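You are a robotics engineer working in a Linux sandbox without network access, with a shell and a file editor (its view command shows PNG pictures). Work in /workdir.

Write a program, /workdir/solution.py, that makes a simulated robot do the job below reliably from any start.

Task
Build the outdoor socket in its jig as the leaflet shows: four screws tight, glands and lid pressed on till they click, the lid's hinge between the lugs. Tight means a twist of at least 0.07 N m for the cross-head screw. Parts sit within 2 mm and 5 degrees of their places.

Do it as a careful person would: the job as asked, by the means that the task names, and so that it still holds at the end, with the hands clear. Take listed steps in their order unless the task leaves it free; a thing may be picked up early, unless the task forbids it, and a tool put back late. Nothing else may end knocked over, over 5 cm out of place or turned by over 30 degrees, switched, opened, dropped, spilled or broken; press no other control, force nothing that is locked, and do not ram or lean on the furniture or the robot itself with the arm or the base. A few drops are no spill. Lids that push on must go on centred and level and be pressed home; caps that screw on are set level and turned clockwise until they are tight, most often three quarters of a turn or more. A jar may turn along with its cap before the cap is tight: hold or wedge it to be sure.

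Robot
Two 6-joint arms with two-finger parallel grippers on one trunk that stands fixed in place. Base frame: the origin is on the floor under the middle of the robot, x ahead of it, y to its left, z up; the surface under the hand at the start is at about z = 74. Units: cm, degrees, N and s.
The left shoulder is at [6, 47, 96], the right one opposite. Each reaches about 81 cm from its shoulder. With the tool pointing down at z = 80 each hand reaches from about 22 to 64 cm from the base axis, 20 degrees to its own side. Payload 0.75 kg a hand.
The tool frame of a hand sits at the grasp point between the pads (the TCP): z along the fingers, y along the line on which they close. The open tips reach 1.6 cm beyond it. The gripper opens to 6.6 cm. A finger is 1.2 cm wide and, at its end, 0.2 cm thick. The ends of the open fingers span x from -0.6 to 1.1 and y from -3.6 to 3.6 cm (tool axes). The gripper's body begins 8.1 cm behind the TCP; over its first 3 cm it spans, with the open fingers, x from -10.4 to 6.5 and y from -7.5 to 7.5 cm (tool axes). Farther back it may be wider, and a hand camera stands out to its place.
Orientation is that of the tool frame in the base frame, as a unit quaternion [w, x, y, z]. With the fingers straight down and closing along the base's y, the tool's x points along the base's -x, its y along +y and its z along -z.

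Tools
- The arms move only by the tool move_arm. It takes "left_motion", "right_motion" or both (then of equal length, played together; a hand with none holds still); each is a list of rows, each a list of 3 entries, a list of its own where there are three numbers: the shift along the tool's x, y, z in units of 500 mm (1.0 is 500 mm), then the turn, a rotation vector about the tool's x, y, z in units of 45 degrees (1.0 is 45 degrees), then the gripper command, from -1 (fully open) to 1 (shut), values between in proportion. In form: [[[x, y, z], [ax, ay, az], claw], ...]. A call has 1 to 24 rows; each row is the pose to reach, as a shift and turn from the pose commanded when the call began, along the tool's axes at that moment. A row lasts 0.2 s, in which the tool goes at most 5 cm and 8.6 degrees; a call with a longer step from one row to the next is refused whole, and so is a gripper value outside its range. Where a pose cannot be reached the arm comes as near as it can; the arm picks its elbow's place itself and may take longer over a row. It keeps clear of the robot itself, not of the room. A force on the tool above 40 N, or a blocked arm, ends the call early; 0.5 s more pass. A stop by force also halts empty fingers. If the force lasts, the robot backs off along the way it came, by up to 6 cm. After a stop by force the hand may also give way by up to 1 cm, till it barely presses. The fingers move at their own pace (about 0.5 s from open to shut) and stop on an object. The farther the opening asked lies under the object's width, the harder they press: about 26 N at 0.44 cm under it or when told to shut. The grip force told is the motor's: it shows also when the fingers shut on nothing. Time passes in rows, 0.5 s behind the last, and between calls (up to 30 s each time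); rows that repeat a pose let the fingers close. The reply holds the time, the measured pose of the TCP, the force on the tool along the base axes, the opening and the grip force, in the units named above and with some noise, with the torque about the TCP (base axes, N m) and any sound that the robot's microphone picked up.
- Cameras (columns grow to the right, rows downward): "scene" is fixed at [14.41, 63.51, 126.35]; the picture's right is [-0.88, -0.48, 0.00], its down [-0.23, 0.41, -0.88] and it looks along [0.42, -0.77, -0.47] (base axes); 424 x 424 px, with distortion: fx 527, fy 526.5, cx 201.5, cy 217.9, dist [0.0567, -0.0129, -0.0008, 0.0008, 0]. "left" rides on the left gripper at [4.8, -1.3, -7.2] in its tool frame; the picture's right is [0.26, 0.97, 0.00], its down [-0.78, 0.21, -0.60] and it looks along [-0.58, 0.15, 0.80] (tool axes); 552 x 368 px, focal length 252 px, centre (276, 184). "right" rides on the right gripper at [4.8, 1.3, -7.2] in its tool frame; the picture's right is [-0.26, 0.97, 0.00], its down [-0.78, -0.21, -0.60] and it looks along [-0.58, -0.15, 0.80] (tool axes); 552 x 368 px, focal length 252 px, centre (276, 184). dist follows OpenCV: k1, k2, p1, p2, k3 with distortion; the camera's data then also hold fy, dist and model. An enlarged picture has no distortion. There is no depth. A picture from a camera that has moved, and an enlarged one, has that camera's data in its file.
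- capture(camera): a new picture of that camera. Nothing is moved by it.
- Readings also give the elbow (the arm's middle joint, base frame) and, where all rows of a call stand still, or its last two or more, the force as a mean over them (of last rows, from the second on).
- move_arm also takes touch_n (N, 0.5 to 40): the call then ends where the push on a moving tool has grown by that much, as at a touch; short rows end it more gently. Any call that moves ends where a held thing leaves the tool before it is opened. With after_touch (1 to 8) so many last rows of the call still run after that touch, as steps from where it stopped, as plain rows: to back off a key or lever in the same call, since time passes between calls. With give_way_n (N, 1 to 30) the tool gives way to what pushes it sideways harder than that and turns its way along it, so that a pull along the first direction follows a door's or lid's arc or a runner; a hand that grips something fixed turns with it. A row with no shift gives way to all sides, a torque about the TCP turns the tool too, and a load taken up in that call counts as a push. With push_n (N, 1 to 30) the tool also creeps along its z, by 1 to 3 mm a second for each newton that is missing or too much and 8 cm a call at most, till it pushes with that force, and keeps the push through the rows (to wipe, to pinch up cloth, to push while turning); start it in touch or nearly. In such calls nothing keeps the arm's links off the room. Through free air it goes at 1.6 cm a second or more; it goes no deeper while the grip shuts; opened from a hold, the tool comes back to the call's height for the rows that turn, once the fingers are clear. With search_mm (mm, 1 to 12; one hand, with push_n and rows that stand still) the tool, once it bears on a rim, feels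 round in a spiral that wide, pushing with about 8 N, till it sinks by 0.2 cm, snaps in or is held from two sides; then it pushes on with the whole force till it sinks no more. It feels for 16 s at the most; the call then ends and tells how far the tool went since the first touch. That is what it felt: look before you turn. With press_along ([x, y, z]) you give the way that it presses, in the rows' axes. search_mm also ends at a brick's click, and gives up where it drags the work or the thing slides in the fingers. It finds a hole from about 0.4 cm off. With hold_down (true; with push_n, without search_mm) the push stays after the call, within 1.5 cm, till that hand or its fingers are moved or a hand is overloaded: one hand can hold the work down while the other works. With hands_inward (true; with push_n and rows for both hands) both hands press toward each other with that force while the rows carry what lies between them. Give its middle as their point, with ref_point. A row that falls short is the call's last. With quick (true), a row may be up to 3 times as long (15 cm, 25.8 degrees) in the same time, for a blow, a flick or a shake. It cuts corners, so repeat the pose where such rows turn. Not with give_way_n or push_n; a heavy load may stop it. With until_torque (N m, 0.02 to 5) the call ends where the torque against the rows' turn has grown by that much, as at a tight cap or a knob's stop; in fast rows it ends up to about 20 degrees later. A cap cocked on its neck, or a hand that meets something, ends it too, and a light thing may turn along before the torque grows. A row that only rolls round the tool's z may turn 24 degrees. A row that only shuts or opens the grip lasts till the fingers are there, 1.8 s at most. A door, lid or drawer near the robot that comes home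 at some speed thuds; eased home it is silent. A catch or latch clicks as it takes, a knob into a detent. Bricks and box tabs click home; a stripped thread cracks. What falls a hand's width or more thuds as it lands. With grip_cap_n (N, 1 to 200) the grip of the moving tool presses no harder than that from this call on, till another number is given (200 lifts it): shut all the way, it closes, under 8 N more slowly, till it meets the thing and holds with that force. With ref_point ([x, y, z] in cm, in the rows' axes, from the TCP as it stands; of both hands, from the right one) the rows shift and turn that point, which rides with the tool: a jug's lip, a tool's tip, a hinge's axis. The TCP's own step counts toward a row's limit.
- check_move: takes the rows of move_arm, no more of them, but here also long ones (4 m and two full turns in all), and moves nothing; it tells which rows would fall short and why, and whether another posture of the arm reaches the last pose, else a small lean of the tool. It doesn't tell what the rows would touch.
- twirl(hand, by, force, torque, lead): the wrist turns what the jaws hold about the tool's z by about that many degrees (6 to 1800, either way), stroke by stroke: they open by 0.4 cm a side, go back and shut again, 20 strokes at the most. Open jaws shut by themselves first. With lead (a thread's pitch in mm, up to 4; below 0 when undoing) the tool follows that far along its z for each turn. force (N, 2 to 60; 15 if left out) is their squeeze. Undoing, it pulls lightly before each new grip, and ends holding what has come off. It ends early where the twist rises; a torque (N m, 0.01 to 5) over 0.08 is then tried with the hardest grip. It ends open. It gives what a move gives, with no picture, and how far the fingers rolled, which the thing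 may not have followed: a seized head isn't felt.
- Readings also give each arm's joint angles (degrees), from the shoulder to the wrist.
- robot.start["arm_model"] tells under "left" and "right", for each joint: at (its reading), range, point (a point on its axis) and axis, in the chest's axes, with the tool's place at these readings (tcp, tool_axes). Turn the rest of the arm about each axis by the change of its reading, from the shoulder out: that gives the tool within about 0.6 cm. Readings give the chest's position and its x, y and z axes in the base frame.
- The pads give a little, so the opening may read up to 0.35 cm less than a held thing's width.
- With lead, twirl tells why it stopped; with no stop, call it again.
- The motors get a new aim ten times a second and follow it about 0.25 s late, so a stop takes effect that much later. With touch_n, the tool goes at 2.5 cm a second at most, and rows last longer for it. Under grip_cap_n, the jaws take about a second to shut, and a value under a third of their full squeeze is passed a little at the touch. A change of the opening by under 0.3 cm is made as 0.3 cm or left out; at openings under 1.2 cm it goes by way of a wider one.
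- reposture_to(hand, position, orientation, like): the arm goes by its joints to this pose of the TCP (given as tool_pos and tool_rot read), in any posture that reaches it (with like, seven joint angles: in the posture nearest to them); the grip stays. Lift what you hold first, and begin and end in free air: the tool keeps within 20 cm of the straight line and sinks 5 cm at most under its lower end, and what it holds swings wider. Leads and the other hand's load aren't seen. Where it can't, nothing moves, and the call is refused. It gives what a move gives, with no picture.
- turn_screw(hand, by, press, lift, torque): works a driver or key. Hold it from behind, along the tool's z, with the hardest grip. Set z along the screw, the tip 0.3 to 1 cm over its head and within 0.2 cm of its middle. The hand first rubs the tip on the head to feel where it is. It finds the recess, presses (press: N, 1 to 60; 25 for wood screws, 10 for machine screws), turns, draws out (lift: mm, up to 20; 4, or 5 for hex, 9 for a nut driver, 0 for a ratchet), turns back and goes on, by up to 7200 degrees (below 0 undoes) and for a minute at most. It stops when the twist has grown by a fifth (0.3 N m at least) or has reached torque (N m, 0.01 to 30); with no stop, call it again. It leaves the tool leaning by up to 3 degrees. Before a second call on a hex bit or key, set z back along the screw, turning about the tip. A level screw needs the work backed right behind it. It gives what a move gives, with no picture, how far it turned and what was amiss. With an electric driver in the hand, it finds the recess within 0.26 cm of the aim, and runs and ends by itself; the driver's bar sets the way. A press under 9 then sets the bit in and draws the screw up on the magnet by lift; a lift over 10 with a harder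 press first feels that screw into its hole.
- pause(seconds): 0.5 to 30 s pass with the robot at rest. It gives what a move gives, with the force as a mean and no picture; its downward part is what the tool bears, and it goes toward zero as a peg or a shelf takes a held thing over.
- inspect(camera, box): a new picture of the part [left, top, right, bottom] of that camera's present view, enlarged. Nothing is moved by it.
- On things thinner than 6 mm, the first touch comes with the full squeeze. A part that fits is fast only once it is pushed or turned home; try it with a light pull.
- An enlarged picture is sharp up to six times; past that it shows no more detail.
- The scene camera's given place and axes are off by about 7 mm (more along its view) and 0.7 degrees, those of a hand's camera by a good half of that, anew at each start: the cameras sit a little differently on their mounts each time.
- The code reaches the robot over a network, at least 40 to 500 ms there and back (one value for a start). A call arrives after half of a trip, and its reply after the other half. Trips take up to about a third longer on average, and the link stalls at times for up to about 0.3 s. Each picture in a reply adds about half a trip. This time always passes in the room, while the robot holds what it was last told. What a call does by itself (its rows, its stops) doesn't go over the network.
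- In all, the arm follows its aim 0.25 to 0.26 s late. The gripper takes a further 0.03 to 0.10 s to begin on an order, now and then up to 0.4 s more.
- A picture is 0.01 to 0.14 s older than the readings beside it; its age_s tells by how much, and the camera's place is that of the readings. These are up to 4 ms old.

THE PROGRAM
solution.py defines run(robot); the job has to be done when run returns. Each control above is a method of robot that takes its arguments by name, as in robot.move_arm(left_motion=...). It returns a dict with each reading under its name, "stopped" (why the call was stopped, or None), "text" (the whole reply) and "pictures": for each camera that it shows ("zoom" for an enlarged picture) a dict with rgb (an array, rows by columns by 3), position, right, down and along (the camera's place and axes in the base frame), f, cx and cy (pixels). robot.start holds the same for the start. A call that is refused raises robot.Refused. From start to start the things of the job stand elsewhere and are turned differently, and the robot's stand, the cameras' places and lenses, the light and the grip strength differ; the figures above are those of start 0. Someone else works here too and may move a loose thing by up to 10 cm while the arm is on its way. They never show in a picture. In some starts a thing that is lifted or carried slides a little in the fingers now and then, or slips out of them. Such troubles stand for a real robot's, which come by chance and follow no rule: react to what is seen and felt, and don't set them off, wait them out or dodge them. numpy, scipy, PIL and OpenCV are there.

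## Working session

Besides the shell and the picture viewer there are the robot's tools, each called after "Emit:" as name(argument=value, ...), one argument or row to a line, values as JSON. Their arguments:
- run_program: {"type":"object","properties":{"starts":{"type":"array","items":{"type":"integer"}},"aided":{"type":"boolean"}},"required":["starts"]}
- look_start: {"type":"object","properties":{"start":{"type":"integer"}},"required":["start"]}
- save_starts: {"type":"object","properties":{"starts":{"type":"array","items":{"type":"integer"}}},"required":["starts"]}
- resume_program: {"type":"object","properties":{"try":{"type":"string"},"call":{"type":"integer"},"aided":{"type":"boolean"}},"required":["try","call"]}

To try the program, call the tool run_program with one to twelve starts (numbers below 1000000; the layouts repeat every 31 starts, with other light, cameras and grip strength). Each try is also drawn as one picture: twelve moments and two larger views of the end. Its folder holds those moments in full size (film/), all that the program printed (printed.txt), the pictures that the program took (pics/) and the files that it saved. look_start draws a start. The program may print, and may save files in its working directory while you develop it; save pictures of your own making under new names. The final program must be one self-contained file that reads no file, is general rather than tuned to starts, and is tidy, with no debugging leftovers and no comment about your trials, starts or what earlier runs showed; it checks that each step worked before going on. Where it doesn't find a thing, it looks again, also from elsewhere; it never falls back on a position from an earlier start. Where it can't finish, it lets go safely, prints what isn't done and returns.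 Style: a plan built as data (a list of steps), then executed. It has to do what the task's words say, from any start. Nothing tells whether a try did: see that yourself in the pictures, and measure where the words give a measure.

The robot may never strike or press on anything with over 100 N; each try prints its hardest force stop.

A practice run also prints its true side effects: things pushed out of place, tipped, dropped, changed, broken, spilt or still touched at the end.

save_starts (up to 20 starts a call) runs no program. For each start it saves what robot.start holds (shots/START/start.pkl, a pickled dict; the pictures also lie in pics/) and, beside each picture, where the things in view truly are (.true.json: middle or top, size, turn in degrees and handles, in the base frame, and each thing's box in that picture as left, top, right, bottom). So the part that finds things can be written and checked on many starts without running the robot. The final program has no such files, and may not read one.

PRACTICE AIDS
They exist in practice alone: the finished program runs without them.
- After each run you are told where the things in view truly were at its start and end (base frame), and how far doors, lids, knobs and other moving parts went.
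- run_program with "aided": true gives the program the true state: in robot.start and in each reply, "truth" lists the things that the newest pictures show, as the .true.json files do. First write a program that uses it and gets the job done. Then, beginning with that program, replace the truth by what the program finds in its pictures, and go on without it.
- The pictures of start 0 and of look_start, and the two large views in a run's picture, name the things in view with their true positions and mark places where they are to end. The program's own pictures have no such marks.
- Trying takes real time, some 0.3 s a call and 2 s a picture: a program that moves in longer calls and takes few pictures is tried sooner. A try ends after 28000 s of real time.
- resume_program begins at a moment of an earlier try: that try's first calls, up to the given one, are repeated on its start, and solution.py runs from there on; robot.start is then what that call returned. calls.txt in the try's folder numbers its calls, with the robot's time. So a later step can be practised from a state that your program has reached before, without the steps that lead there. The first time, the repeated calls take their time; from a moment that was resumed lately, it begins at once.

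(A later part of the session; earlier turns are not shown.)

```bash
cd /workdir && awk "/^STEP 12 /,/^STEP 13 /" runs/082_start326/dev.txt | grep -v "chi \|jaws\|MARK\|doubt\|review" | cut -c1-190 | head -150
```

```text
STEP 12 stand screw 4 in its hole
[860] plan ('screw 4', (False,), 'right', 8, array([-0. , -0. , -0.4]), 'n', array([48.27, -7.13]), -150, array([ 0.1 ,  0.1 , -0.99]), True)
  [866 p225] r sees stand 0.94 n149 reach 1.3 d [-0.02  0.09  0.01] [-0.3  0.2  0. ]
  [867 p226] r sees screw 4 0.69 n159 reach 0.7 d [0.02 0.   0.03] [ 0.   0.1 -0.3]
  [869 p227] r sees screw 4 0.60 n196 reach 0.4 d [ 0.05 -0.03  0.08] [ 0.2  0.  -0. ]
  [871 p228] r sees screw 4 0.57 n192 reach 0.4 d [ 0.05 -0.01  0.09] [0.  0.1 0. ]
[872] settle (array([-0.02,  0.11,  0.  ]), array([-0.09,  0.01,  0.16]))
  [876 p229] r sees screw 4 0.79 n66 reach 0.3 d [-0.13 -0.    0.  ] [-2.7 -1.7 -0.4]
[876] pick (True, 0.77, array([-0.09, -0.04,  0.  , -1.81, -2.58, -0.52]))
  [880 p230] r sees jig 0.62 n660 reach 0.3 d [0.04 0.01 0.06] [-0.3  0.2  0. ]
  [881 p231] r sees screw hole 1.00 n25 reach 0.3 d [ 0.02 -0.05 -0.01] [0. 0. 0.]
  [882 p232] r sees screw 4 0.81 n77 reach 0.2 d [ 0.01 -0.06 -0.07] [ 1.7  0.6 -0. ]
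  [883 p233] r sees screw hole 1.00 n22 reach 0.1 d [ 0.05 -0.04  0.01] [-0. -0.  0.]
  line up [ 0.   -0.24  0.76] [ 1.3  0.6 -0.5]
   bearing 2 [ 1.2  1.  -0.1] [ 0.08 -0.05 -0.  ] [-0.22 -0.05  0.58 -0.19 -0.28  0.26]
   bearing 3 [-0.1 -0.2 -0.6] [-0.02 -0.   -0.02] [-0.19  0.    0.49 -0.25 -0.18  0.25]
[887] settle (array([-0.02,  0.  , -0.02]), array([-0.28,  0.01,  0.12]))
  [888 p234] r sees screw 4 0.82 n78 reach 0.2 d [ 0.03  0.   -0.04] [-0.1  0.3  0.1]
  [889 p235] r sees screw hole 0.81 n26 reach 0.2 d [-0.   -0.09 -0.02] [-0.  0.  0.]
  line up [ 0.01  0.   -0.05] [-0.4  0.3  0.2]
   feel left 1.20 short 1.35 [ 0.08 -0.    1.35] [1.  1.2 0.8]
   feel left 0.95 short 1.04 [ 0.05 -0.04  1.04] [1.  1.1 0.7]
   feel left 0.70 short 0.84 [ 0.1  -0.05  0.84] [1.1 1.2 0.4]
   feel left 0.45 short 0.51 [ 0.12 -0.03  0.51] [0.6 0.8 0.4]
   feel left 0.20 short 0.37 [ 0.12 -0.02  0.37] [-0.2  0.5  1.6]
   feel left -0.05 short 0.36 [0.18 0.01 0.36] [0.2 0.6 5. ]
  [896 p236] r sees screw 4 0.00 n0 reach 0.2 d [-0. -0. -0.] [-0.  0.  0.]
  [896 p236] r sees screw 4 0.00 n0 reach 0.2 d [-0.  0. -0.] [ 0. -0.  0.]
  [896 p236] r sees screw 4 0.80 n48 reach 0.2 d [0.   0.01 0.09] [-7.4  7.9  1.1]
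  [896 p236] r sees screw 4 0.82 n48 reach 0.2 d [-0.01 -0.    0.05] [-2.9  3.2  1.8]
  [896 p236] r sees screw 4 0.83 n48 reach 0.2 d [-0.05 -0.03  0.05] [ 1.7 -0.7  0.9]
  [896 p236] r sees screw 4 0.82 n48 reach 0.2 d [-0.08 -0.06  0.03] [ 5.  -6.3  1.2]
  [896 p236] r sees screw 4 0.81 n48 reach 0.2 d [-0.14 -0.11  0.06] [  9.8 -12.9   0.9]
  [896 p236] r sees screw 4 0.77 n39 reach 0.2 d [ 0.01 -0.    0.01] [ 3.   4.6 -1.1]
  [896 p236] r sees screw 4 0.54 n47 reach 0.2 d [-0.11  0.15  0.02] [-4.3  0.9  0.5]
  [896 p236] r sees screw 4 0.44 n57 reach 0.2 d [-0.02  0.28  0.11] [-3.6  2.4  1.9]
  [896 p236] r sees screw 4 0.39 n68 reach 0.2 d [0.09 0.16 0.16] [ 2.8  2.4 -4.9]
  [896 p236] r sees screw 4 0.52 n87 reach 0.2 d [-0.12 -0.08 -0.17] [-16.2  22.1 -11.5]
  [896 p236] r sees screw 4 0.39 n54 reach 0.2 d [-0.04  0.23  0.15] [ 1.6 -1.7 -1.5]
  swing 0.83 n48 ev 23 tilt 31
  [900 p237] r sees jig 0.75 n1609 reach 0.3 d [ 0.03 -0.    0.  ] [-0. -0.  0.]
  [901 p238] r sees screw 4 0.74 n190 reach 0.2 d [-0.2  -0.3  -0.04] [-6.7 -5.5  2.3]
  misfit screw 4 [ 0.3   0.16 -0.1   8.56  1.41  2.27]
  [904 p239] r sees jig 0.91 n1156 reach 0.3 d [0.01 0.02 0.03] [-0.   0.3 -0. ]
  [905 p240] r sees screw 4 0.82 n143 reach 0.2 d [-0.32 -0.4  -0.01] [ 7.5 -5.  -0.1]
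  misfit screw 4 [ 0.47  0.19 -0.04 -3.96  8.08 -0.08]
  [909 p241] r sees jig 0.84 n1333 reach 0.3 d [-0.03 -0.03 -0.03] [-0.3  0.2 -0.1]
  [910 p242] r sees screw 4 0.48 n146 reach 0.2 d [-0.01 -0.32 -0.02] [-10.6  18.7  -0.3]
  misfit screw 4 [  0.19   0.26   0.03  -0.12 -21.49  -0.26]
TROUBLE in 12 stand screw 4 in its hole : the screw 4 does not sit right
[911] plan ('screw 4', (False,), 'right', 22, array([-0. , -0. , -0.4]), 'n', array([48.27, -7.13]), -135, array([ 0.26,  0.26, -0.93]), True)
  [915 p243] r sees screw 4 0.55 n104 reach 1.2 d [-0.17 -0.09 -0.47] [-0.3  3.8 -2.1]
[915] pick (False, 1.58, None)
[916] plan ('screw 4', (False,), 'right', 22, array([-0. , -0. , -0.3]), 'n', array([48.27, -7.13]), -135, array([ 0.26,  0.26, -0.93]), True)
  [920 p244] r sees screw 4 0.54 n129 reach 1.2 d [0.06 0.08 0.79] [ 0.8 -0.7  0.8]
  [922 p245] r sees screw 4 0.54 n221 reach 0.3 d [-0.02 -0.01  0.11] [-1.1  2.2 -0. ]
  [924 p246] r sees screw 4 0.54 n217 reach 0.3 d [ 0.01 -0.01  0.02] [-0.  3. -0.]
  [926 p247] r sees screw 4 0.52 n222 reach 0.3 d [-0.31 -0.08  0.14] [ 6.1 -6.2 -0. ]
  [928 p248] r sees screw 4 0.54 n217 reach 0.3 d [0.12 0.09 0.18] [-1.3  1.9  0. ]
[929] settle (array([-0.05,  0.05,  0.04]), array([-0.17,  0.04,  0.08]))
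  [933 p249] r sees screw 4 0.65 n99 reach 0.3 d [-0.08 -0.13  0.09] [ 8.3 -0.2 -2.6]
  [933 p249] r sees screw 4 0.77 n28 reach 0.8 d [-0.29  0.49  0.42] [-8.3  4.5  1.3]
[933] pick (True, 0.77, array([ 0.13,  0.07,  0.  , -7.72,  4.42,  0.25]))
  [936 p250] r sees jig 0.69 n1086 reach 0.3 d [ 0.01 -0.03  0.01] [-0.3  0.1  0. ]
  [937 p251] r sees screw hole 0.76 n75 reach 0.3 d [0.06 0.02 0.01] [-0.  0. -0.]
  [938 p252] r sees screw 4 0.44 n90 reach 0.2 d [-0.11  0.05  0.02] [-0.6 -0.3  0. ]
  [938 p252] r sees screw 4 0.56 n93 reach 0.8 d [-0.95 -0.27  0.87] [ 2.  -8.8  0.9]
  [939 p253] r sees screw hole 0.75 n75 reach 0.1 d [0.03 0.01 0.01] [ 0.  0. -0.]
  line up [-0.15  0.08  1.33] [ 0.4 -0.3  0.2]
   bearing 2 [ 1.2  0.4 -0.4] [0.08 0.13 0.12] [-0.15 -0.17  0.3   0.12 -0.06 -0.11]
   bearing 3 [ 0.1 -0.2  0.8] [ 0.01  0.02 -0.01] [-0.14 -0.15  0.26  0.11 -0.03 -0.12]
[943] settle (array([ 0.01,  0.02, -0.01]), array([-0.06, -0.02,  0.07]))
  [944 p254] r sees screw 4 0.42 n120 reach 0.2 d [-0.15 -0.04 -0.04] [0.4 0.9 0. ]
  [944 p254] r sees screw 4 0.51 n100 reach 0.8 d [-0.09  0.08 -0.41] [-4.7 -0.4 -1.2]
  [945 p255] r sees screw hole 0.00 n0 reach 0.2 d [-0.04 -0.04 -0.06] [ 0.1  0.  -0. ]
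  line up [ 0.02  0.02 -0.  ] [-0.1 -0.   0.1]
   feel left 1.25 short 1.49 [ 0.03 -0.    1.49] [-0.8 -0.4  1.2]
   feel left 1.00 short 1.45 [0.07 0.06 1.45] [-1.4 -1.4  2.8]
   wriggle [-0.  0. -0.] [0. 0. 0.] [0.17 0.19 0.73] [-1.5 -2.2  5.9]
   wriggle [-0.  0. -0.] [-0.17 -0.19  0.  ] [ 0.   -0.03  0.44] [1.  2.1 4.4]
   wriggle [ 0.14 -0.14  0.03] [-0.09 -0.1   0.  ] [ 0.11 -0.09  0.45] [-2.8 -1.7  1.3]
   wriggle [-0.14  0.14 -0.03] [-0.04 -0.05  0.  ] [0.1  0.04 0.43] [-2.2 -3.6  2.5]
   wriggle [-0.14  0.14 -0.03] [-0.28  0.05  0.  ] [-0.08  0.05  0.21] [1.7 0.  3.3]
  [954 p256] r sees screw 4 0.97 n31 reach 0.2 d [-0.03  0.02 -0.08] [ 2.8 -4.4 -2.6]
  [954 p256] r sees screw 4 0.90 n24 reach 0.2 d [ 0.01  0.03 -0.05] [-0.9  0.6  4.2]
  [954 p256] r sees screw 4 0.97 n63 reach 0.2 d [-0.01  0.05  0.04] [-1.8 -0.1 -0.9]
  [954 p256] r sees screw 4 0.97 n62 reach 0.2 d [-0.01  0.04 -0.02] [ 3.5 -3.9 -2.7]
  [954 p256] r sees screw 4 0.98 n62 reach 0.2 d [-0.06  0.01 -0.01] [-0.1 -6.3 -3.1]
  [954 p256] r sees screw 4 0.97 n72 reach 0.2 d [-0.11 -0.03 -0.01] [ -1.6 -16.5  -4. ]
  [954 p256] r sees screw 4 0.57 n94 reach 0.2 d [-0.18 -0.05 -0.12] [ 0.5  3.3 -1.2]
  [954 p256] r sees screw 4 0.46 n89 reach 0.2 d [ 0.13  0.   -0.03] [ 6.6  8.1 -1.6]
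  [954 p256] r sees screw 4 0.32 n63 reach 0.2 d [0.03 0.25 0.15] [ 3.   0.  -1.5]
  [954 p256] r sees screw 4 0.29 n91 reach 0.2 d [-0.41  0.17 -0.2 ] [-0.6 -3.9  4.6]
  [954 p256] r sees screw 4 0.30 n103 reach 0.2 d [-0.29  0.1  -0.04] [-2.1  1.3 -3.4]
  [954 p256] r sees screw 4 0.39 n106 reach 0.2 d [-0.05  0.04  0.05] [-1.3  4.9 -1. ]
  [954 p256] r sees screw 4 0.41 n107 reach 0.2 d [-0.03  0.06  0.03] [ 3.6 -1.1  2.3]
  swing 0.97 n72 ev 44 tilt 29
  [955 p257] r sees screw 4 0.53 n126 reach 0.2 d [-0.28 -0.09 -0.01] [-0.3  2.8 -0.1]
  [955 p257] r sees screw 4 0.63 n142 reach 0.8 d [-1.29 -0.46  1.26] [ 1.3 -4.8  1.2]
  [956 p258] r sees screw hole 0.00 n0 reach 0.2 d [-0.14 -0.05 -0.1 ] [-0.4  1.   0. ]
  line up [-0.08 -0.11  0.17] [-0.2 -0.1 -0.1]
   bearing 2 [-1.1 -0.7 -0.5] [-0.08 -0.05 -0.01] [ 0.18  0.02 -0.3   0.28  0.11 -0.03]
   bearing 3 [-0.1 -0.2  0. ] [0.05 0.08 0.13] [ 0.19  0.01 -0.35  0.25  0.12 -0.03]
   bearing 4 [-0.8 -1.  -0. ] [-0.04 -0.22 -0.13] [ 0.14  0.03 -0.35  0.32  0.23 -0.12]
   bearing 5 [ 0.1 -0.5  0.5] [ 0.06 -0.05  0.1 ] [ 0.14 -0.02 -0.29  0.32  0.17 -0.12]
[962] settle (array([ 0.05, -0.05,  0.1 ]), array([ 0.09, -0.16, -0.01]))
  [963 p259] r sees screw 4 0.50 n119 reach 0.2 d [-0.29 -0.09  0.02] [0.2 3.  0. ]
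  [963 p259] r sees screw 4 0.63 n131 reach 0.8 d [-1.26 -0.46  1.24] [ 2.3 -3.8 -1.7]
  [964 p260] r sees screw hole 0.79 n61 reach 0.2 d [-0.05  0.01 -0.03] [ 0.1  0.  -0. ]
  line up [ 0.13 -0.05  0.1 ] [ 0.1 -0.2 -0. ]
   bearing 2 [ 0.1 -0.3  0.2] [0.17 0.05 0.12] [ 0.   -0.15  0.17 -0.1   0.03  0.04]
   bearing 3 [-1.1 -0.6 -0.2] [ 0.01 -0.02 -0.23] [ 0.   -0.03  0.08 -0.1   0.08  0.13]
   bearing 4 [-0.8 -0.6  0.2] [-0.06  0.01 -0.04] [ 0.02 -0.05  0.08 -0.11  0.02  0.13]
   bearing 5 [-0.7 -0.9 -0.1] [ 0.02 -0.06 -0.13] [ 0.03  0.03  0.   -0.19  0.12  0.15]
[970] settle (array([ 0.02, -0.05, -0.13]), array([-0.39,  0.03,  0.03]))
  [971 p261] r sees screw 4 0.59 n109 reach 0.2 d [-0.12 -0.04 -0.15] [ 2.  -0.2 -0. ]
  [971 p261] r sees screw 4 0.72 n122 reach 0.8 d [-1.05 -0.38  1.01] [ 3.4 -7.1 -0. ]
  [972 p262] r sees screw hole 0.93 n37 reach 0.2 d [-0.01 -0.   -0.  ] [ 0.1  0.  -0. ]
  line up [ 0.03 -0.06 -0.13] [-0.4  0.   0. ]
   feel left 1.12 short 1.15 [0.02 0.   1.15] [0.2 0.1 0.4]
   feel left 0.87 short 0.94 [0.04 0.03 0.94] [ 0.2 -0.1  1. ]
   feel left 0.62 short 0.93 [0.09 0.1  0.93] [-1.  -0.8  2. ]
   wriggle [-0.  0. -0.] [0. 0. 0.] [0.06 0.05 0.08] [0.4 0.2 3.6]
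   feel left 0.55 short 0.77 [-0.07 -0.01  0.77] [-1.6 -1.2 -0.3]
   feel left 0.30 short 0.61 [0.04 0.12 0.61] [-2.4 -2.6  0.8]
   feel left 0.05 short 0.56 [0.22 0.23 0.56] [-0.9 -0.8  0.4]
   feel left -0.20 short 0.36 [0.28 0.22 0.36] [-1.2 -1.1  0.4]
  [981 p263] r sees screw 4 0.86 n30 reach 0.2 d [-0.05  0.03 -0.04] [ 4.4 -2.7 -6.4]
  [981 p263] r sees screw 4 0.96 n22 reach 0.2 d [-0.    0.08 -0.07] [ -0.8  -3.1 -10.6]
  [981 p263] r sees screw 4 0.96 n19 reach 0.2 d [ 0.01  0.05 -0.04] [ 3.9 -5.8 -4.5]
  [981 p263] r sees screw 4 0.66 n57 reach 0.2 d [-0.03  0.02  0.04] [3.1 0.2 1.8]
  [981 p263] r sees screw 4 0.66 n56 reach 0.2 d [-0.07 -0.    0.03] [ 6.4 -4.7  0.9]
  [981 p263] r sees screw 4 0.74 n54 reach 0.2 d [-0.08 -0.02 -0.11] [-13.1   0.   -3.5]
  [981 p263] r sees screw 4 0.72 n56 reach 0.2 d [-0.12 -0.07 -0.13] [ -7.5 -10.9  -0.1]
  [981 p263] r sees screw 4 0.70 n59 reach 0.2 d [-0.18 -0.12 -0.1 ] [ -1.  -20.1   3.6]
  [981 p263] r sees screw 4 0.24 n25 reach 0.2 d [-0.23  0.06 -0.17] [ 0.3  1.2 -1.2]
  [981 p263] r sees screw 4 0.25 n81 reach 0.2 d [0.06 0.   0.1 ] [-1.8  1.2  1.3]
  [981 p263] r sees screw 4 0.32 n98 reach 0.2 d [0.08 0.   0.08] [ 0.1  3.1 -1.2]
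  [981 p263] r sees screw 4 0.37 n110 reach 0.2 d [-0.09  0.03  0.02] [ 4.9  0.5 -3.9]
  [981 p263] r sees screw 4 0.34 n102 reach 0.2 d [-0.05  0.06  0.05] [ 0.3 -1.   4.3]
  swing 0.74 n54 ev 21 tilt 11
  [985 p264] r sees jig 0.73 n1688 reach 0.3 d [ 0.03 -0.   -0.01] [-0.2  0.1 -0.1]
  [986 p265] r sees screw 4 0.46 n168 reach 0.2 d [ 0.04 -0.   -0.02] [21.6 14.7 -0.8]
  [986 p265] r sees screw 4 0.42 n202 reach 0.4 d [-0.12  0.22 -0.13] [-11.1  -0.2  -3.9]
  [990 p266] r sees jig 0.84 n1322 reach 0.3 d [-0.06  0.01 -0.  ] [-0.2  0.5 -0. ]
  [991 p267] r sees screw 4 0.36 n141 reach 0.2 d [0.11 0.15 0.02] [ 1.3 -3.2 -0.6]
  [991 p267] r sees screw 4 0.38 n154 reach 0.4 d [0.25 0.23 0.05] [-10.2   7.5   0.7]
  [995 p268] r sees jig 0.77 n1407 reach 0.3 d [ 0.02 -0.06  0.01] [-0.2  0.2 -0.1]
  [996 p269] r sees screw 4 0.44 n139 reach 0.2 d [0.21 0.31 0.09] [-13.9   9.7  -0. ]
  [996 p269] r sees screw 4 0.36 n156 reach 0.4 d [0.07 0.07 0.12] [-0.  -2.8  1.2]
```

```bash
cd /workdir; export OMP_NUM_THREADS=1 OPENBLAS_NUM_THREADS=1; wc -l src/*.py; cat src/85_job.py
```

```text
    97 src/10_geom.py
   144 src/20_shape.py
   232 src/30_vision.py
   150 src/40_parts.py
   374 src/50_arm.py
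   380 src/60_cell.py
   382 src/70_eyes.py
   212 src/80_hands.py
   144 src/83_driver.py
   443 src/85_job.py
    21 src/88_plan.py
    22 src/90_run.py
  2601 total

# ---------------------------------------------------------------- the job

# Strokes to and fro across a hole.
SEEKING = np.vstack([[0, 0], ring(0.18, 5)[[0, 2, 4, 1, 3]], ring(0.35, 7)[[0, 3, 6, 2, 5, 1, 4]]])
# Places along the foot of the terminal strip where it may be pushed, each with the direction that it faces.
SHOVES = [(s * np.array(p), s * out) for s in (-1, 1)
          for p, out in (((1.7, 0, 0), X), ((-1.1, 0.8, 0), Y), ((0, 0.8, 0), Y), ((1.1, 0.8, 0), Y))]


class Job(Driving):
    """The steps of the leaflet."""

    errand = None
    retried = False
    shoves = 0

    def calibrate_cameras(self):
        for arm in self.arms:
            self.calibrate(arm)

    def calibrate_arms(self):
        """Finds the jig and looks at it from several places."""
        self.search([self.jig])
        for side, position, heading, lean in LOOKOUTS:
            arm, T = getattr(self, side), pose(position, pointing(heading, lean))
            if self.in_view(arm, self.jig, T) > 0.7 and blur(arm.doubt(self.jig.T, arm.solve(T))) > 0.2:
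                self.travel(arm, T)
                self.locate(arm, self.jig)

    def survey(self):
        self.search(self.things[:8])

    def put_away(self, arm):
        if arm.held is self.driver:
            self.stow_driver()
        elif arm.held:
            self.put_down(arm)

    def fetch(self, part, aside=False, goals=()):
        """Gets a part into a hand that can take it to its seat or a goal, or else puts it `aside`.

        Gives the arm, the grip and the pose to bring it to.
        """
        for arm in self.arms:
            if arm.held is not part:
                self.put_away(arm)
        arm = self.holder(part)
        self.retried = bool(arm) and not self.retried
        if arm:
            self.travel(arm, arm.lifted)
            self.regard(arm, 0.3, 4)
            if not self.retried:
                self.put_down(arm)
                if part.T is not None:
                    part.lose()
        for _ in range(14):
            if not self.holder(part):
                loose = [t for t in self.placed(part) if t in (self.box, self.strip, self.insert, self.lid)]
                self.search([self.carrier(part), *self.review([t for t in loose if not t.fixed])])
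                self.errand = self.plan(part, aside, goals)
                if not self.errand and goals:
                    break
                if not self.errand:
                    self.make_way(part)
                    continue
                if not self.pick(self.errand[0], part, self.errand[1]):
                    continue
            arm, grip, goal, last = self.errand
            if not last:
                self.set_down(arm, grip, goal)
            if last or aside:
                return arm, grip, goal
        raise Trouble('could not get hold of the ' + part.name)

    def make_way(self, part):
        """Puts aside what keeps the hands from a part or its seat, or else rakes the part out of its corner."""
        for other in (self.strip, self.gasket, self.insert, self.lid):
            if other is not part and other.T is not None and not other.fixed:
                T, other.T = other.T, None
                helps = self.plan(part)
                other.T = T
                if helps and self.plan(other, True):
                    self.fetch(other, True)
                    return
        seats = part.alike(self.jig.T @ part.seat)
        if self.carrier(part) is not part or not self.choices(part, part.grips, seats, True):
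            raise Trouble('there is no way to bring the %s to its place' % part.name)
        if part in self.screws and part.losses < 2:            # it is easily mistaken: look again first
            part.lose()
            raise Trouble('no hand gets at ' + part.name)
        self.rake(part)
        self.stow_driver()

    def sight_jig(self, arm, goal):
        """Unless the arm is known well in that posture, corrects it from one nearby in which the jig shows well."""
        def merit(T):
            q = arm.solve(T, goal, spare=1)
            if q is None or self.room(self.balls(arm, q, arm.width), self.placed()) < 1.5:
                return -np.inf
            return min(self.in_view(arm, self.jig, T), 0.6) - 0.006 * arm.apart(q, goal)

        shifts = itertools.product((-8, -4, -2, 0, 2, 4), range(-8, 9, 4), (0, 3, 7))
        views = [pose(shift) @ arm.tool(goal) for shift in shifts]
        for T in sorted(views, key=merit, reverse=True)[:4]:
            print('  doubt %.2f' % blur(arm.doubt(self.jig.T, goal)))  # DEV
            if blur(arm.doubt(self.jig.T, goal)) > 0.16 and merit(T) > -np.inf:
                self.travel(arm, arm.solve(T, goal))
                if not self.locate(arm, self.jig):
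                    arm.forget()

    def check_grip(self, arm, T):
        """Makes sure that the held part has not turned so far in the grip that the hand would meet something at T."""
        q = arm.solve(T, arm.q)
        if q is not None and arm.held is not self.driver:
            balls = self.balls(arm, q, arm.width, False)
            if self.room(balls[balls[:, 3] > 0], self.placed()) < -0.7:
                self.retried = True
                raise Trouble('the %s has turned in the fingers' % arm.held.name)

    def line_up(self, arm, seat, height, reference, within=0.08):
        """Brings the held part to rest on the axis of its seat, that far from it."""
        part, way, place = arm.held, -seat[:3, 2], inv(reference.T) @ seat
        for attempt in range(6):
            self.regard(arm)
            if not self.locate(arm, reference) and reference is not self.bore and blur(arm.doubt(seat)) > 0.2:
                raise Trouble('the %s does not show' % reference.name)
            T, point = reference.T @ place @ pose(Z * height) @ inv(arm.grip), apply(arm.grip, Z * part.shape.low[2])
            print('  line up', arm.off(T, point).round(2), rotvec(arm.T @ inv(T)).round(1))  # DEV
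            self.check_grip(arm, T)
            square = norm(rotvec(arm.T @ inv(T))) < 1.2 + attempt / 5
            if square and arm.near(T, way, point, within * 1.2 + attempt ** 2 / 100, 0.25):
                return T, point
            arm.settle(T, way, point, within * (1 + attempt / 4))
        raise Trouble('the %s cannot be lined up' % part.name)

    def bring(self, part):
        """Fetches a part and holds it before its seat."""
        arm, grip, seat = self.fetch(part)
        poses = [seat @ pose(Z * height) @ inv(arm.grip) for height in (part.lift, grip.drop)]
        self.check_grip(arm, poses[1])
        way = arm.through(poses)
        if way is not None:
            self.sight_jig(arm, way[0])
        self.travel(arm, *poses)
        return arm, grip, seat

    def leave(self, arm, grip, seat, away=4.0):
        """Lets go of a part at its seat and backs off."""
        part = self.release(arm, grip.loose)
        part.T, part.fixed = seat, True
        arm.go(pose(seat[:3, 2] * away) @ arm.T, step=0.6, rest=2)
        arm.jaws(OPEN)

    def sits(self, arm, part, seat):
        """Looks whether a part lies in its seat, and notes where it is.  None if it does not show."""
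        if not self.locate(arm, self.jig):
            return None
        pic = self.snap(arm, apply(part.T, part.shape.points), 1.0)
        if part in self.screws:
            fit, enough = self.match(arm, pic, part, [seat], 0.2, spread(0.15, 0.02, 6, 4), STANDING_SCREW), 0.47
            if fit.score < enough:                             # it may have stuck higher up in its hole
                stuck, enough = pose(Z * 0.8) @ seat, 0.6
                fit = self.match(arm, pic, part, [stuck], 0.4, spread(0.3, 0.1, 6, 6), STANDING_SCREW)
        else:
            fit, enough = self.match(arm, pic, part, [part.T], 0.6, spread(0.3, 0.3, 6, 4)), min(part.sure, 0.55)
        if fit.score < enough or fit.count < 60:
            return None
        seen = arm.T @ arm.camera @ fit.T
        sight = (seen - arm.T @ arm.camera)[:3, 3]
        misjudged = np.clip((seat - seen)[:3, 3] @ unit(sight), *np.array([-0.0008, 0.0008]) * (sight @ sight))
        off = untwist(inv(seat) @ pose(misjudged * unit(sight)) @ seen)
        print('  misfit', part.name, off)  # DEV
        part.fixed = all(np.less([norm(off[:2]), abs(off[2]), norm(off[3:])], part.misfit))
        part.T, part.askew = seat if part.fixed else seen, not part.fixed
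        return part.fixed

    def verify(self, part):
        """Makes sure that a part lies in its seat; in doubt, from other sides too.  The strip need only be near it."""
        seat, seen = part.T, False
        for arm, q in [(self.errand[0], None), *self.viewpoints(part.middle, 18)]:
            if q is not None:
                self.travel(arm, q)
            seen |= self.sits(arm, part, seat) is not None
            if seen and (part.fixed or part is self.strip):
                return
        if not seen:
            part.lose(fallen=True)
        raise Trouble('the %s does not sit right' % part.name)

    def fit(self, part, seat_it):
        """Brings a part, seats it in its own way and makes sure of it.  The jig is then known by the big ones too."""
        if not part.fixed:
            seat_it(*self.bring(part))
        self.verify(part)
        if part in (self.box, self.gasket, self.insert):
            self.jig.hold(self.jig.holds + [(part, inv(self.jig.T) @ part.T)])

    @staticmethod
    def work_in(arm, seat, point, depth, step=0.2):
        """Brings the held part along its seat's axis to `depth` of it, wriggling it where it catches."""
        T, way, strokes, arm.heard = seat @ inv(arm.grip), -seat[:3, 2], SEEKING @ seat[:3, :2].T, ''
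        for _ in range(3):
            short = arm.feel(T, way, 0.3, point, 4, step)
            aim = max(short - 0.6, 0)
            if short > depth and not arm.wriggle(pose(-way * aim) @ T, way, point, strokes, max(depth - aim, 0.3), 3):
                break
            if -arm.off(T, point) @ way < depth:
                return
        arm.go(pose(-way * arm.held.lift) @ T, step=0.4)
        raise Trouble('the %s does not go in' % arm.held.name)

    def press_home(self, arm, way, point, forces):
        """Pushes ever harder till there is a click."""
        T = arm.T
        for force in forces:
            arm.push([way * force * k for k in (0.7, 0.85, 1)], point, T)
            print('   press', force, arm.off(T, point).round(2), arm.force.round(1))  # DEV
            if 'snap' in arm.heard:
                break
        arm.push([way * force * k for k in (0.6, 0.3, 0)], point, arm.T)
        return 'snap' in arm.heard

    def poke(self, arm, spot):
        """Presses down on a spot under the hand with the shut fingers till there is a click."""
        point = min((TIP + X * x for x in (-0.48, 0.48)), key=lambda p: apply(arm.T, p)[2])
        T = pose(spot - apply(arm.T, point)) @ arm.T
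        arm.jaws(0)
        arm.settle(pose(Z * 0.9) @ T, point=point, within=0.15)
        arm.feel(T, -Z, 0.3, point)
        clicked = self.press_home(arm, -Z, point, (10, 15, 20, 25, 30, 34))
        arm.go(pose(Z * 4) @ T, step=0.6, rest=2)
        arm.jaws(OPEN)
        return clicked

    def seat_box(self, arm, grip, seat):
        _, point = self.line_up(arm, seat, 5.9, self.jig, 0.1)
        self.work_in(arm, seat, point, 0.4, step=0.4)
        self.leave(arm, grip, seat)

    def lay_strip(self, arm, grip, seat):
        """Lets the strip go over its pocket: lower down the fingers have no room to open."""
        self.line_up(arm, seat, 4.0, self.jig, 0.12)
        self.line_up(arm, seat, grip.drop, self.jig, 0.04)
        self.leave(arm, grip, seat, 5.0)

    def strip_astray(self):
        """How far the strip is turned from its seat if it is in the box, as it is if it vanished there; else None."""
        strip, seat = self.strip, self.jig.T @ self.strip.seat
        if self.holder(strip) or not self.box.fixed:
            return None
        try:
            self.search([strip])
        except Missing:
            if norm((strip.last_seen - seat[:3, 3])[:2]) > 12:
                raise
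            return 180
        if norm((strip.middle - seat[:3, 3])[:2]) < 3:
            return min(norm(rotvec(inv(T) @ strip.T)) for T in strip.alike(seat))
        return None

    def empty_box(self):
        """Takes the box out of the jig and tips the strip out of it, low over the table."""
        box, strip = self.box, self.strip
        self.detach(box)
        box.fixed, self.shoves = False, 0
        strip.T, strip.last_seen, strip.fallen, strip.losses = None, box.middle, True, 0
        tipped = [pose(Z * 2.5) @ box.resting(128 * axis) for axis in (X, Y)]
        arm, _, T = self.fetch(box, goals=[T for relay in self.relays(box, tipped) for T in box.alike(relay)])
        tool = T @ inv(arm.grip)
        self.travel(arm, pose(Z * 3) @ tool, tool)
        arm.go(tool, rest=8)
        strip.T = flat(*apply(T, Z * BOX_HEIGHT)[:2], TABLE)
        arm.go(pose(Z * 3) @ tool)
        self.put_down(arm)
        strip.lose()

    def place_strip(self):
        """Gets the strip into its pocket.  If it has come to lie in the box the wrong way, it is first tipped out."""
        if self.holder(self.box):
            self.put_down(self.holder(self.box))
        astray = self.strip_astray()
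        if astray is not None and (astray > 40 or self.shoves > 20):
            self.empty_box()
            astray = None
        if self.box not in dict(self.jig.holds):
            self.fit(self.box, self.seat_box)
        if astray is None:
            self.fit(self.strip, self.lay_strip)
        if not self.strip.fixed:
            self.nudge_strip()

    def nudge_strip(self):
        """Pushes the strip, which has caught on the rim of its pocket, with the driver's bit till it drops in."""
        def tool(tip, z):
            return pose(apply(seat, np.r_[np.clip(tip[:2], -2.25, 2.25), z]), upright) @ inv(arm.grip)

        strip = self.strip
        seat = min(strip.alike(self.jig.T @ strip.seat), key=lambda T: norm(rotvec(inv(T) @ strip.T)))
        arm = self.holder(self.driver) or self.take_driver()
        upright, _ = self.stance(arm, seat[:3, 3])
        self.travel(arm, tool(X, 7.5))
        for k in range(12):
            self.regard(arm)
            if self.sits(arm, strip, seat):
                break
            self.shoves += 1
            now = inv(seat) @ strip.T
            spot, out = max(SHOVES, key=lambda s: (apply(now, s[0]) - s[0]) @ (s[1] * (1, 1.6, 0) + 0.5 * Z))
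            over = max((apply(now, spot) - spot) @ out, 0)
            touch = apply(now, spot + Z) + 0.28 * out
            start, end = touch + 0.3 * out, touch - (over + 0.06 + 0.01 * k) * out
            print('  shove', spot, 'over %.2f' % over, start.round(2), end.round(2))  # DEV
            tip = arm.grip[:3, 3]
            arm.go(tool(start, 3.2), rest=2)
            arm.settle(tool(start, 2.3), point=tip, within=0.1)
            arm.go(tool(start, 0.75), step=0.3, rest=2)
            print('   down', arm.off(tool(start, 0.75), tip).round(2), arm.force)  # DEV
            arm.go(tool(end, 0.75), step=0.08, rest=2)
            print('   end', arm.off(tool(end, 0.75), tip).round(2), arm.force)  # DEV
            arm.go(tool(start, 0.9), step=0.2)
            arm.go(tool(start, 3.2), step=0.5, rest=2)
        arm.go(tool(X, 3.2))
        arm.go(tool(X, 7.5), rest=2)
        if not strip.fixed:
            raise Trouble('the terminal strip does not drop into its pocket')

    def press_in(self, gland):
        if gland.fixed:
            return
        arm, grip, seat = self.bring(gland)
        _, point = self.line_up(arm, seat, 1.2, self.jig, 0.06)
        self.work_in(arm, seat, point, 0.6)
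        if not self.press_home(arm, -seat[:3, 2], point, (10, 14, 18, 22, 26)):
            arm.go(seat @ pose(Z * gland.lift) @ inv(arm.grip), step=0.4)
            raise Trouble('the %s did not click' % gland.name)
        self.leave(arm, grip, seat, gland.lift)

    def seat_gasket(self, arm, grip, seat):
        self.line_up(arm, seat, 1.3, self.jig, 0.12)
        self.line_up(arm, seat, grip.drop, self.jig, 0.06)
        self.leave(arm, grip, seat)

    def seat_insert(self, arm, grip, seat):
        self.line_up(arm, seat, 3.5, self.jig, 0.2)
        _, point = self.line_up(arm, seat, 2.0, self.jig, 0.05)
        self.work_in(arm, seat, point, 0.9)
        self.leave(arm, grip, seat)

    def seat_screw(self, arm, grip, seat):
        """A screw pivots easily in the fingers: its tip is only rubbed sideways, and lifted to go ahead or back."""
        self.hole.T = pose(seat[:3, 3] - Z * 0.8)
        self.locate(arm, self.jig)
        self.locate(arm, self.hole, 0.15)
        for ahead in (0.04, 0.04, 0.14, -0.06, 0.22, -0.14):
            aim = self.hole.T[:3, 3] + ahead * unit(arm.T[:3, 2] * (1, 1, 0)) + 0.8 * Z
            above, point = self.line_up(arm, pose(aim, seat), 1.5, self.hole, 0.04)
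            T = pose(-Z * 1.5) @ arm.adopt(above, -Z, point)
            short = arm.feel(T, -Z, 0.0, point, force=2.0, step=0.25)
            if short > 0.9 and arm.wriggle(pose(Z * 0.72) @ T, -Z, point, np.outer((0, -0.2, 0.2), T[:3, 1]), 0.18, 2):
                short = arm.feel(T, -Z, 0.0, point, force=2.0, step=0.25)
            sunk = short < 0.38 or short < 0.9 and arm.wriggle(T, -Z, point, at_height(0.8 * SEEKING[:6], 0), 0.3, 2)
            if sunk and self.regard_screw(arm) < 50:
                self.leave(arm, grip, seat)
                return
            arm.go(pose(Z * 1.8) @ T, step=0.4, rest=2)
            if max(self.regard_screw(arm), angle_between(arm.grip[:3, 2], grip.T[2, :3])) > 30:
                self.retried = True
                break
        raise Trouble('%s does not go into its hole' % arm.held.name)

    def drive(self, screw):
        """Runs a screw in till the driver's clutch clicks."""
        arm = self.holder(self.driver) or self.take_driver()
        hole = apply(self.jig.T, screw.seat[:3, 3])
        head, _ = self.stance(arm, hole)
        self.travel(arm, pose(Z * 2) @ head @ inv(arm.grip))
        if self.locate(arm, self.jig) and self.locate(arm, screw, 0.2):
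            head[:2, 3] += np.clip(screw.T[:3, 3] - hole, -0.08, 0.08)[:2]
        _, tip = self.line_up(arm, head, 0.6, self.jig, 0.15)
        T = head @ inv(arm.grip)
        for _ in range(4):
            arm.settle(pose(-Z * 0.1) @ T, point=tip, within=0.08, depth=0.15)
            if arm.feel(T, -Z, 1.0, tip, force=1.5) < -0.15 and arm.near(T, Z, tip, 0.27, 1.0):    # in the recess
                break
        arm.heard, forces = '', np.linspace(2, 12, 5)
        for _ in range(8):
            arm.push([-Z * force for force in forces], tip, pose(Z * arm.off(T, tip)[2]) @ T, rest=10)
            forces = [12]
            if 'click' in arm.heard:
                break
        sunk = arm.near(pose(-Z * 0.8) @ T, Z, tip, 0.3, 0.25)
        print('   drive', arm.off(T, tip), arm.force)  # DEV
        arm.push([-Z * 6, -Z * 2], tip)
        unwound = arm.T @ arm.grip @ turned(Z * 3) @ inv(arm.grip)
        arm.go(unwound, step=0.3, rest=2)
        arm.go(pose(Z * 1.8) @ unwound, step=0.25, rest=2)
        if 'click' not in arm.heard or not sunk:
            raise Trouble('%s did not run in tight' % screw.name)
        screw.T = pose(hole - Z * 0.43)

    def stow_driver(self):
        arm = self.holder(self.driver)
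        if not arm:
            return
        self.bore.T = self.block.T
        mouth, _ = self.stance(arm, self.bore.T[:3, 3], -Z * BORE_DEPTH, yaw_of(self.block.T) + np.arange(-15, 16, 3))
        for aside in (0, 1.5, -1.5, 3):
            self.travel(arm, mouth @ pose((abs(aside), aside, 2.5)) @ inv(arm.grip))
            self.regard(arm)
            if self.locate(arm, self.bore, 1.2):
                break
        else:
            raise Trouble('the hole in the tool block does not show')
        _, tip = self.line_up(arm, pose(self.bore.T[:3, 3], mouth), 0.8, self.bore, 0.12)
        self.work_in(arm, pose(self.bore.T[:3, 3] - Z * BORE_DEPTH, mouth), tip, 0.9, step=0.4)
        arm.sag -= arm.give(arm.q, -Z * DRIVER_WEIGHT, TIP)
        arm.push([np.zeros(3)])
        self.release(arm, OPEN)
        self.driver.T = pose(self.bore.T[:3, 3] - Z * BORE_DEPTH, levelled(self.driver.T))
        self.driver.askew = True
        arm.go(arm.T @ pose(-Z * 7), rest=2)

    def seat_lid(self, arm, grip, seat):
        self.line_up(arm, seat, 1.8, self.jig, 0.15)
        _, point = self.line_up(arm, seat, 0.9, self.jig, 0.05)
        self.work_in(arm, seat, point, 0.37)
        self.leave(arm, grip, seat)
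        self.lid.fixed = False
        if 'snap' not in arm.heard and not self.poke(arm, apply(seat, Z * 0.95)):
            raise Trouble('the lid did not click')
        self.lid.fixed = True

    def clear_hands(self):
        for arm in self.arms:
            self.park(arm)

    def give_up(self):
        """Puts down what the hands hold and takes them clear."""
        for arm in self.arms:
            with contextlib.suppress(Trouble, self.robot.Refused):
                self.put_away(arm)
                self.park(arm)
```

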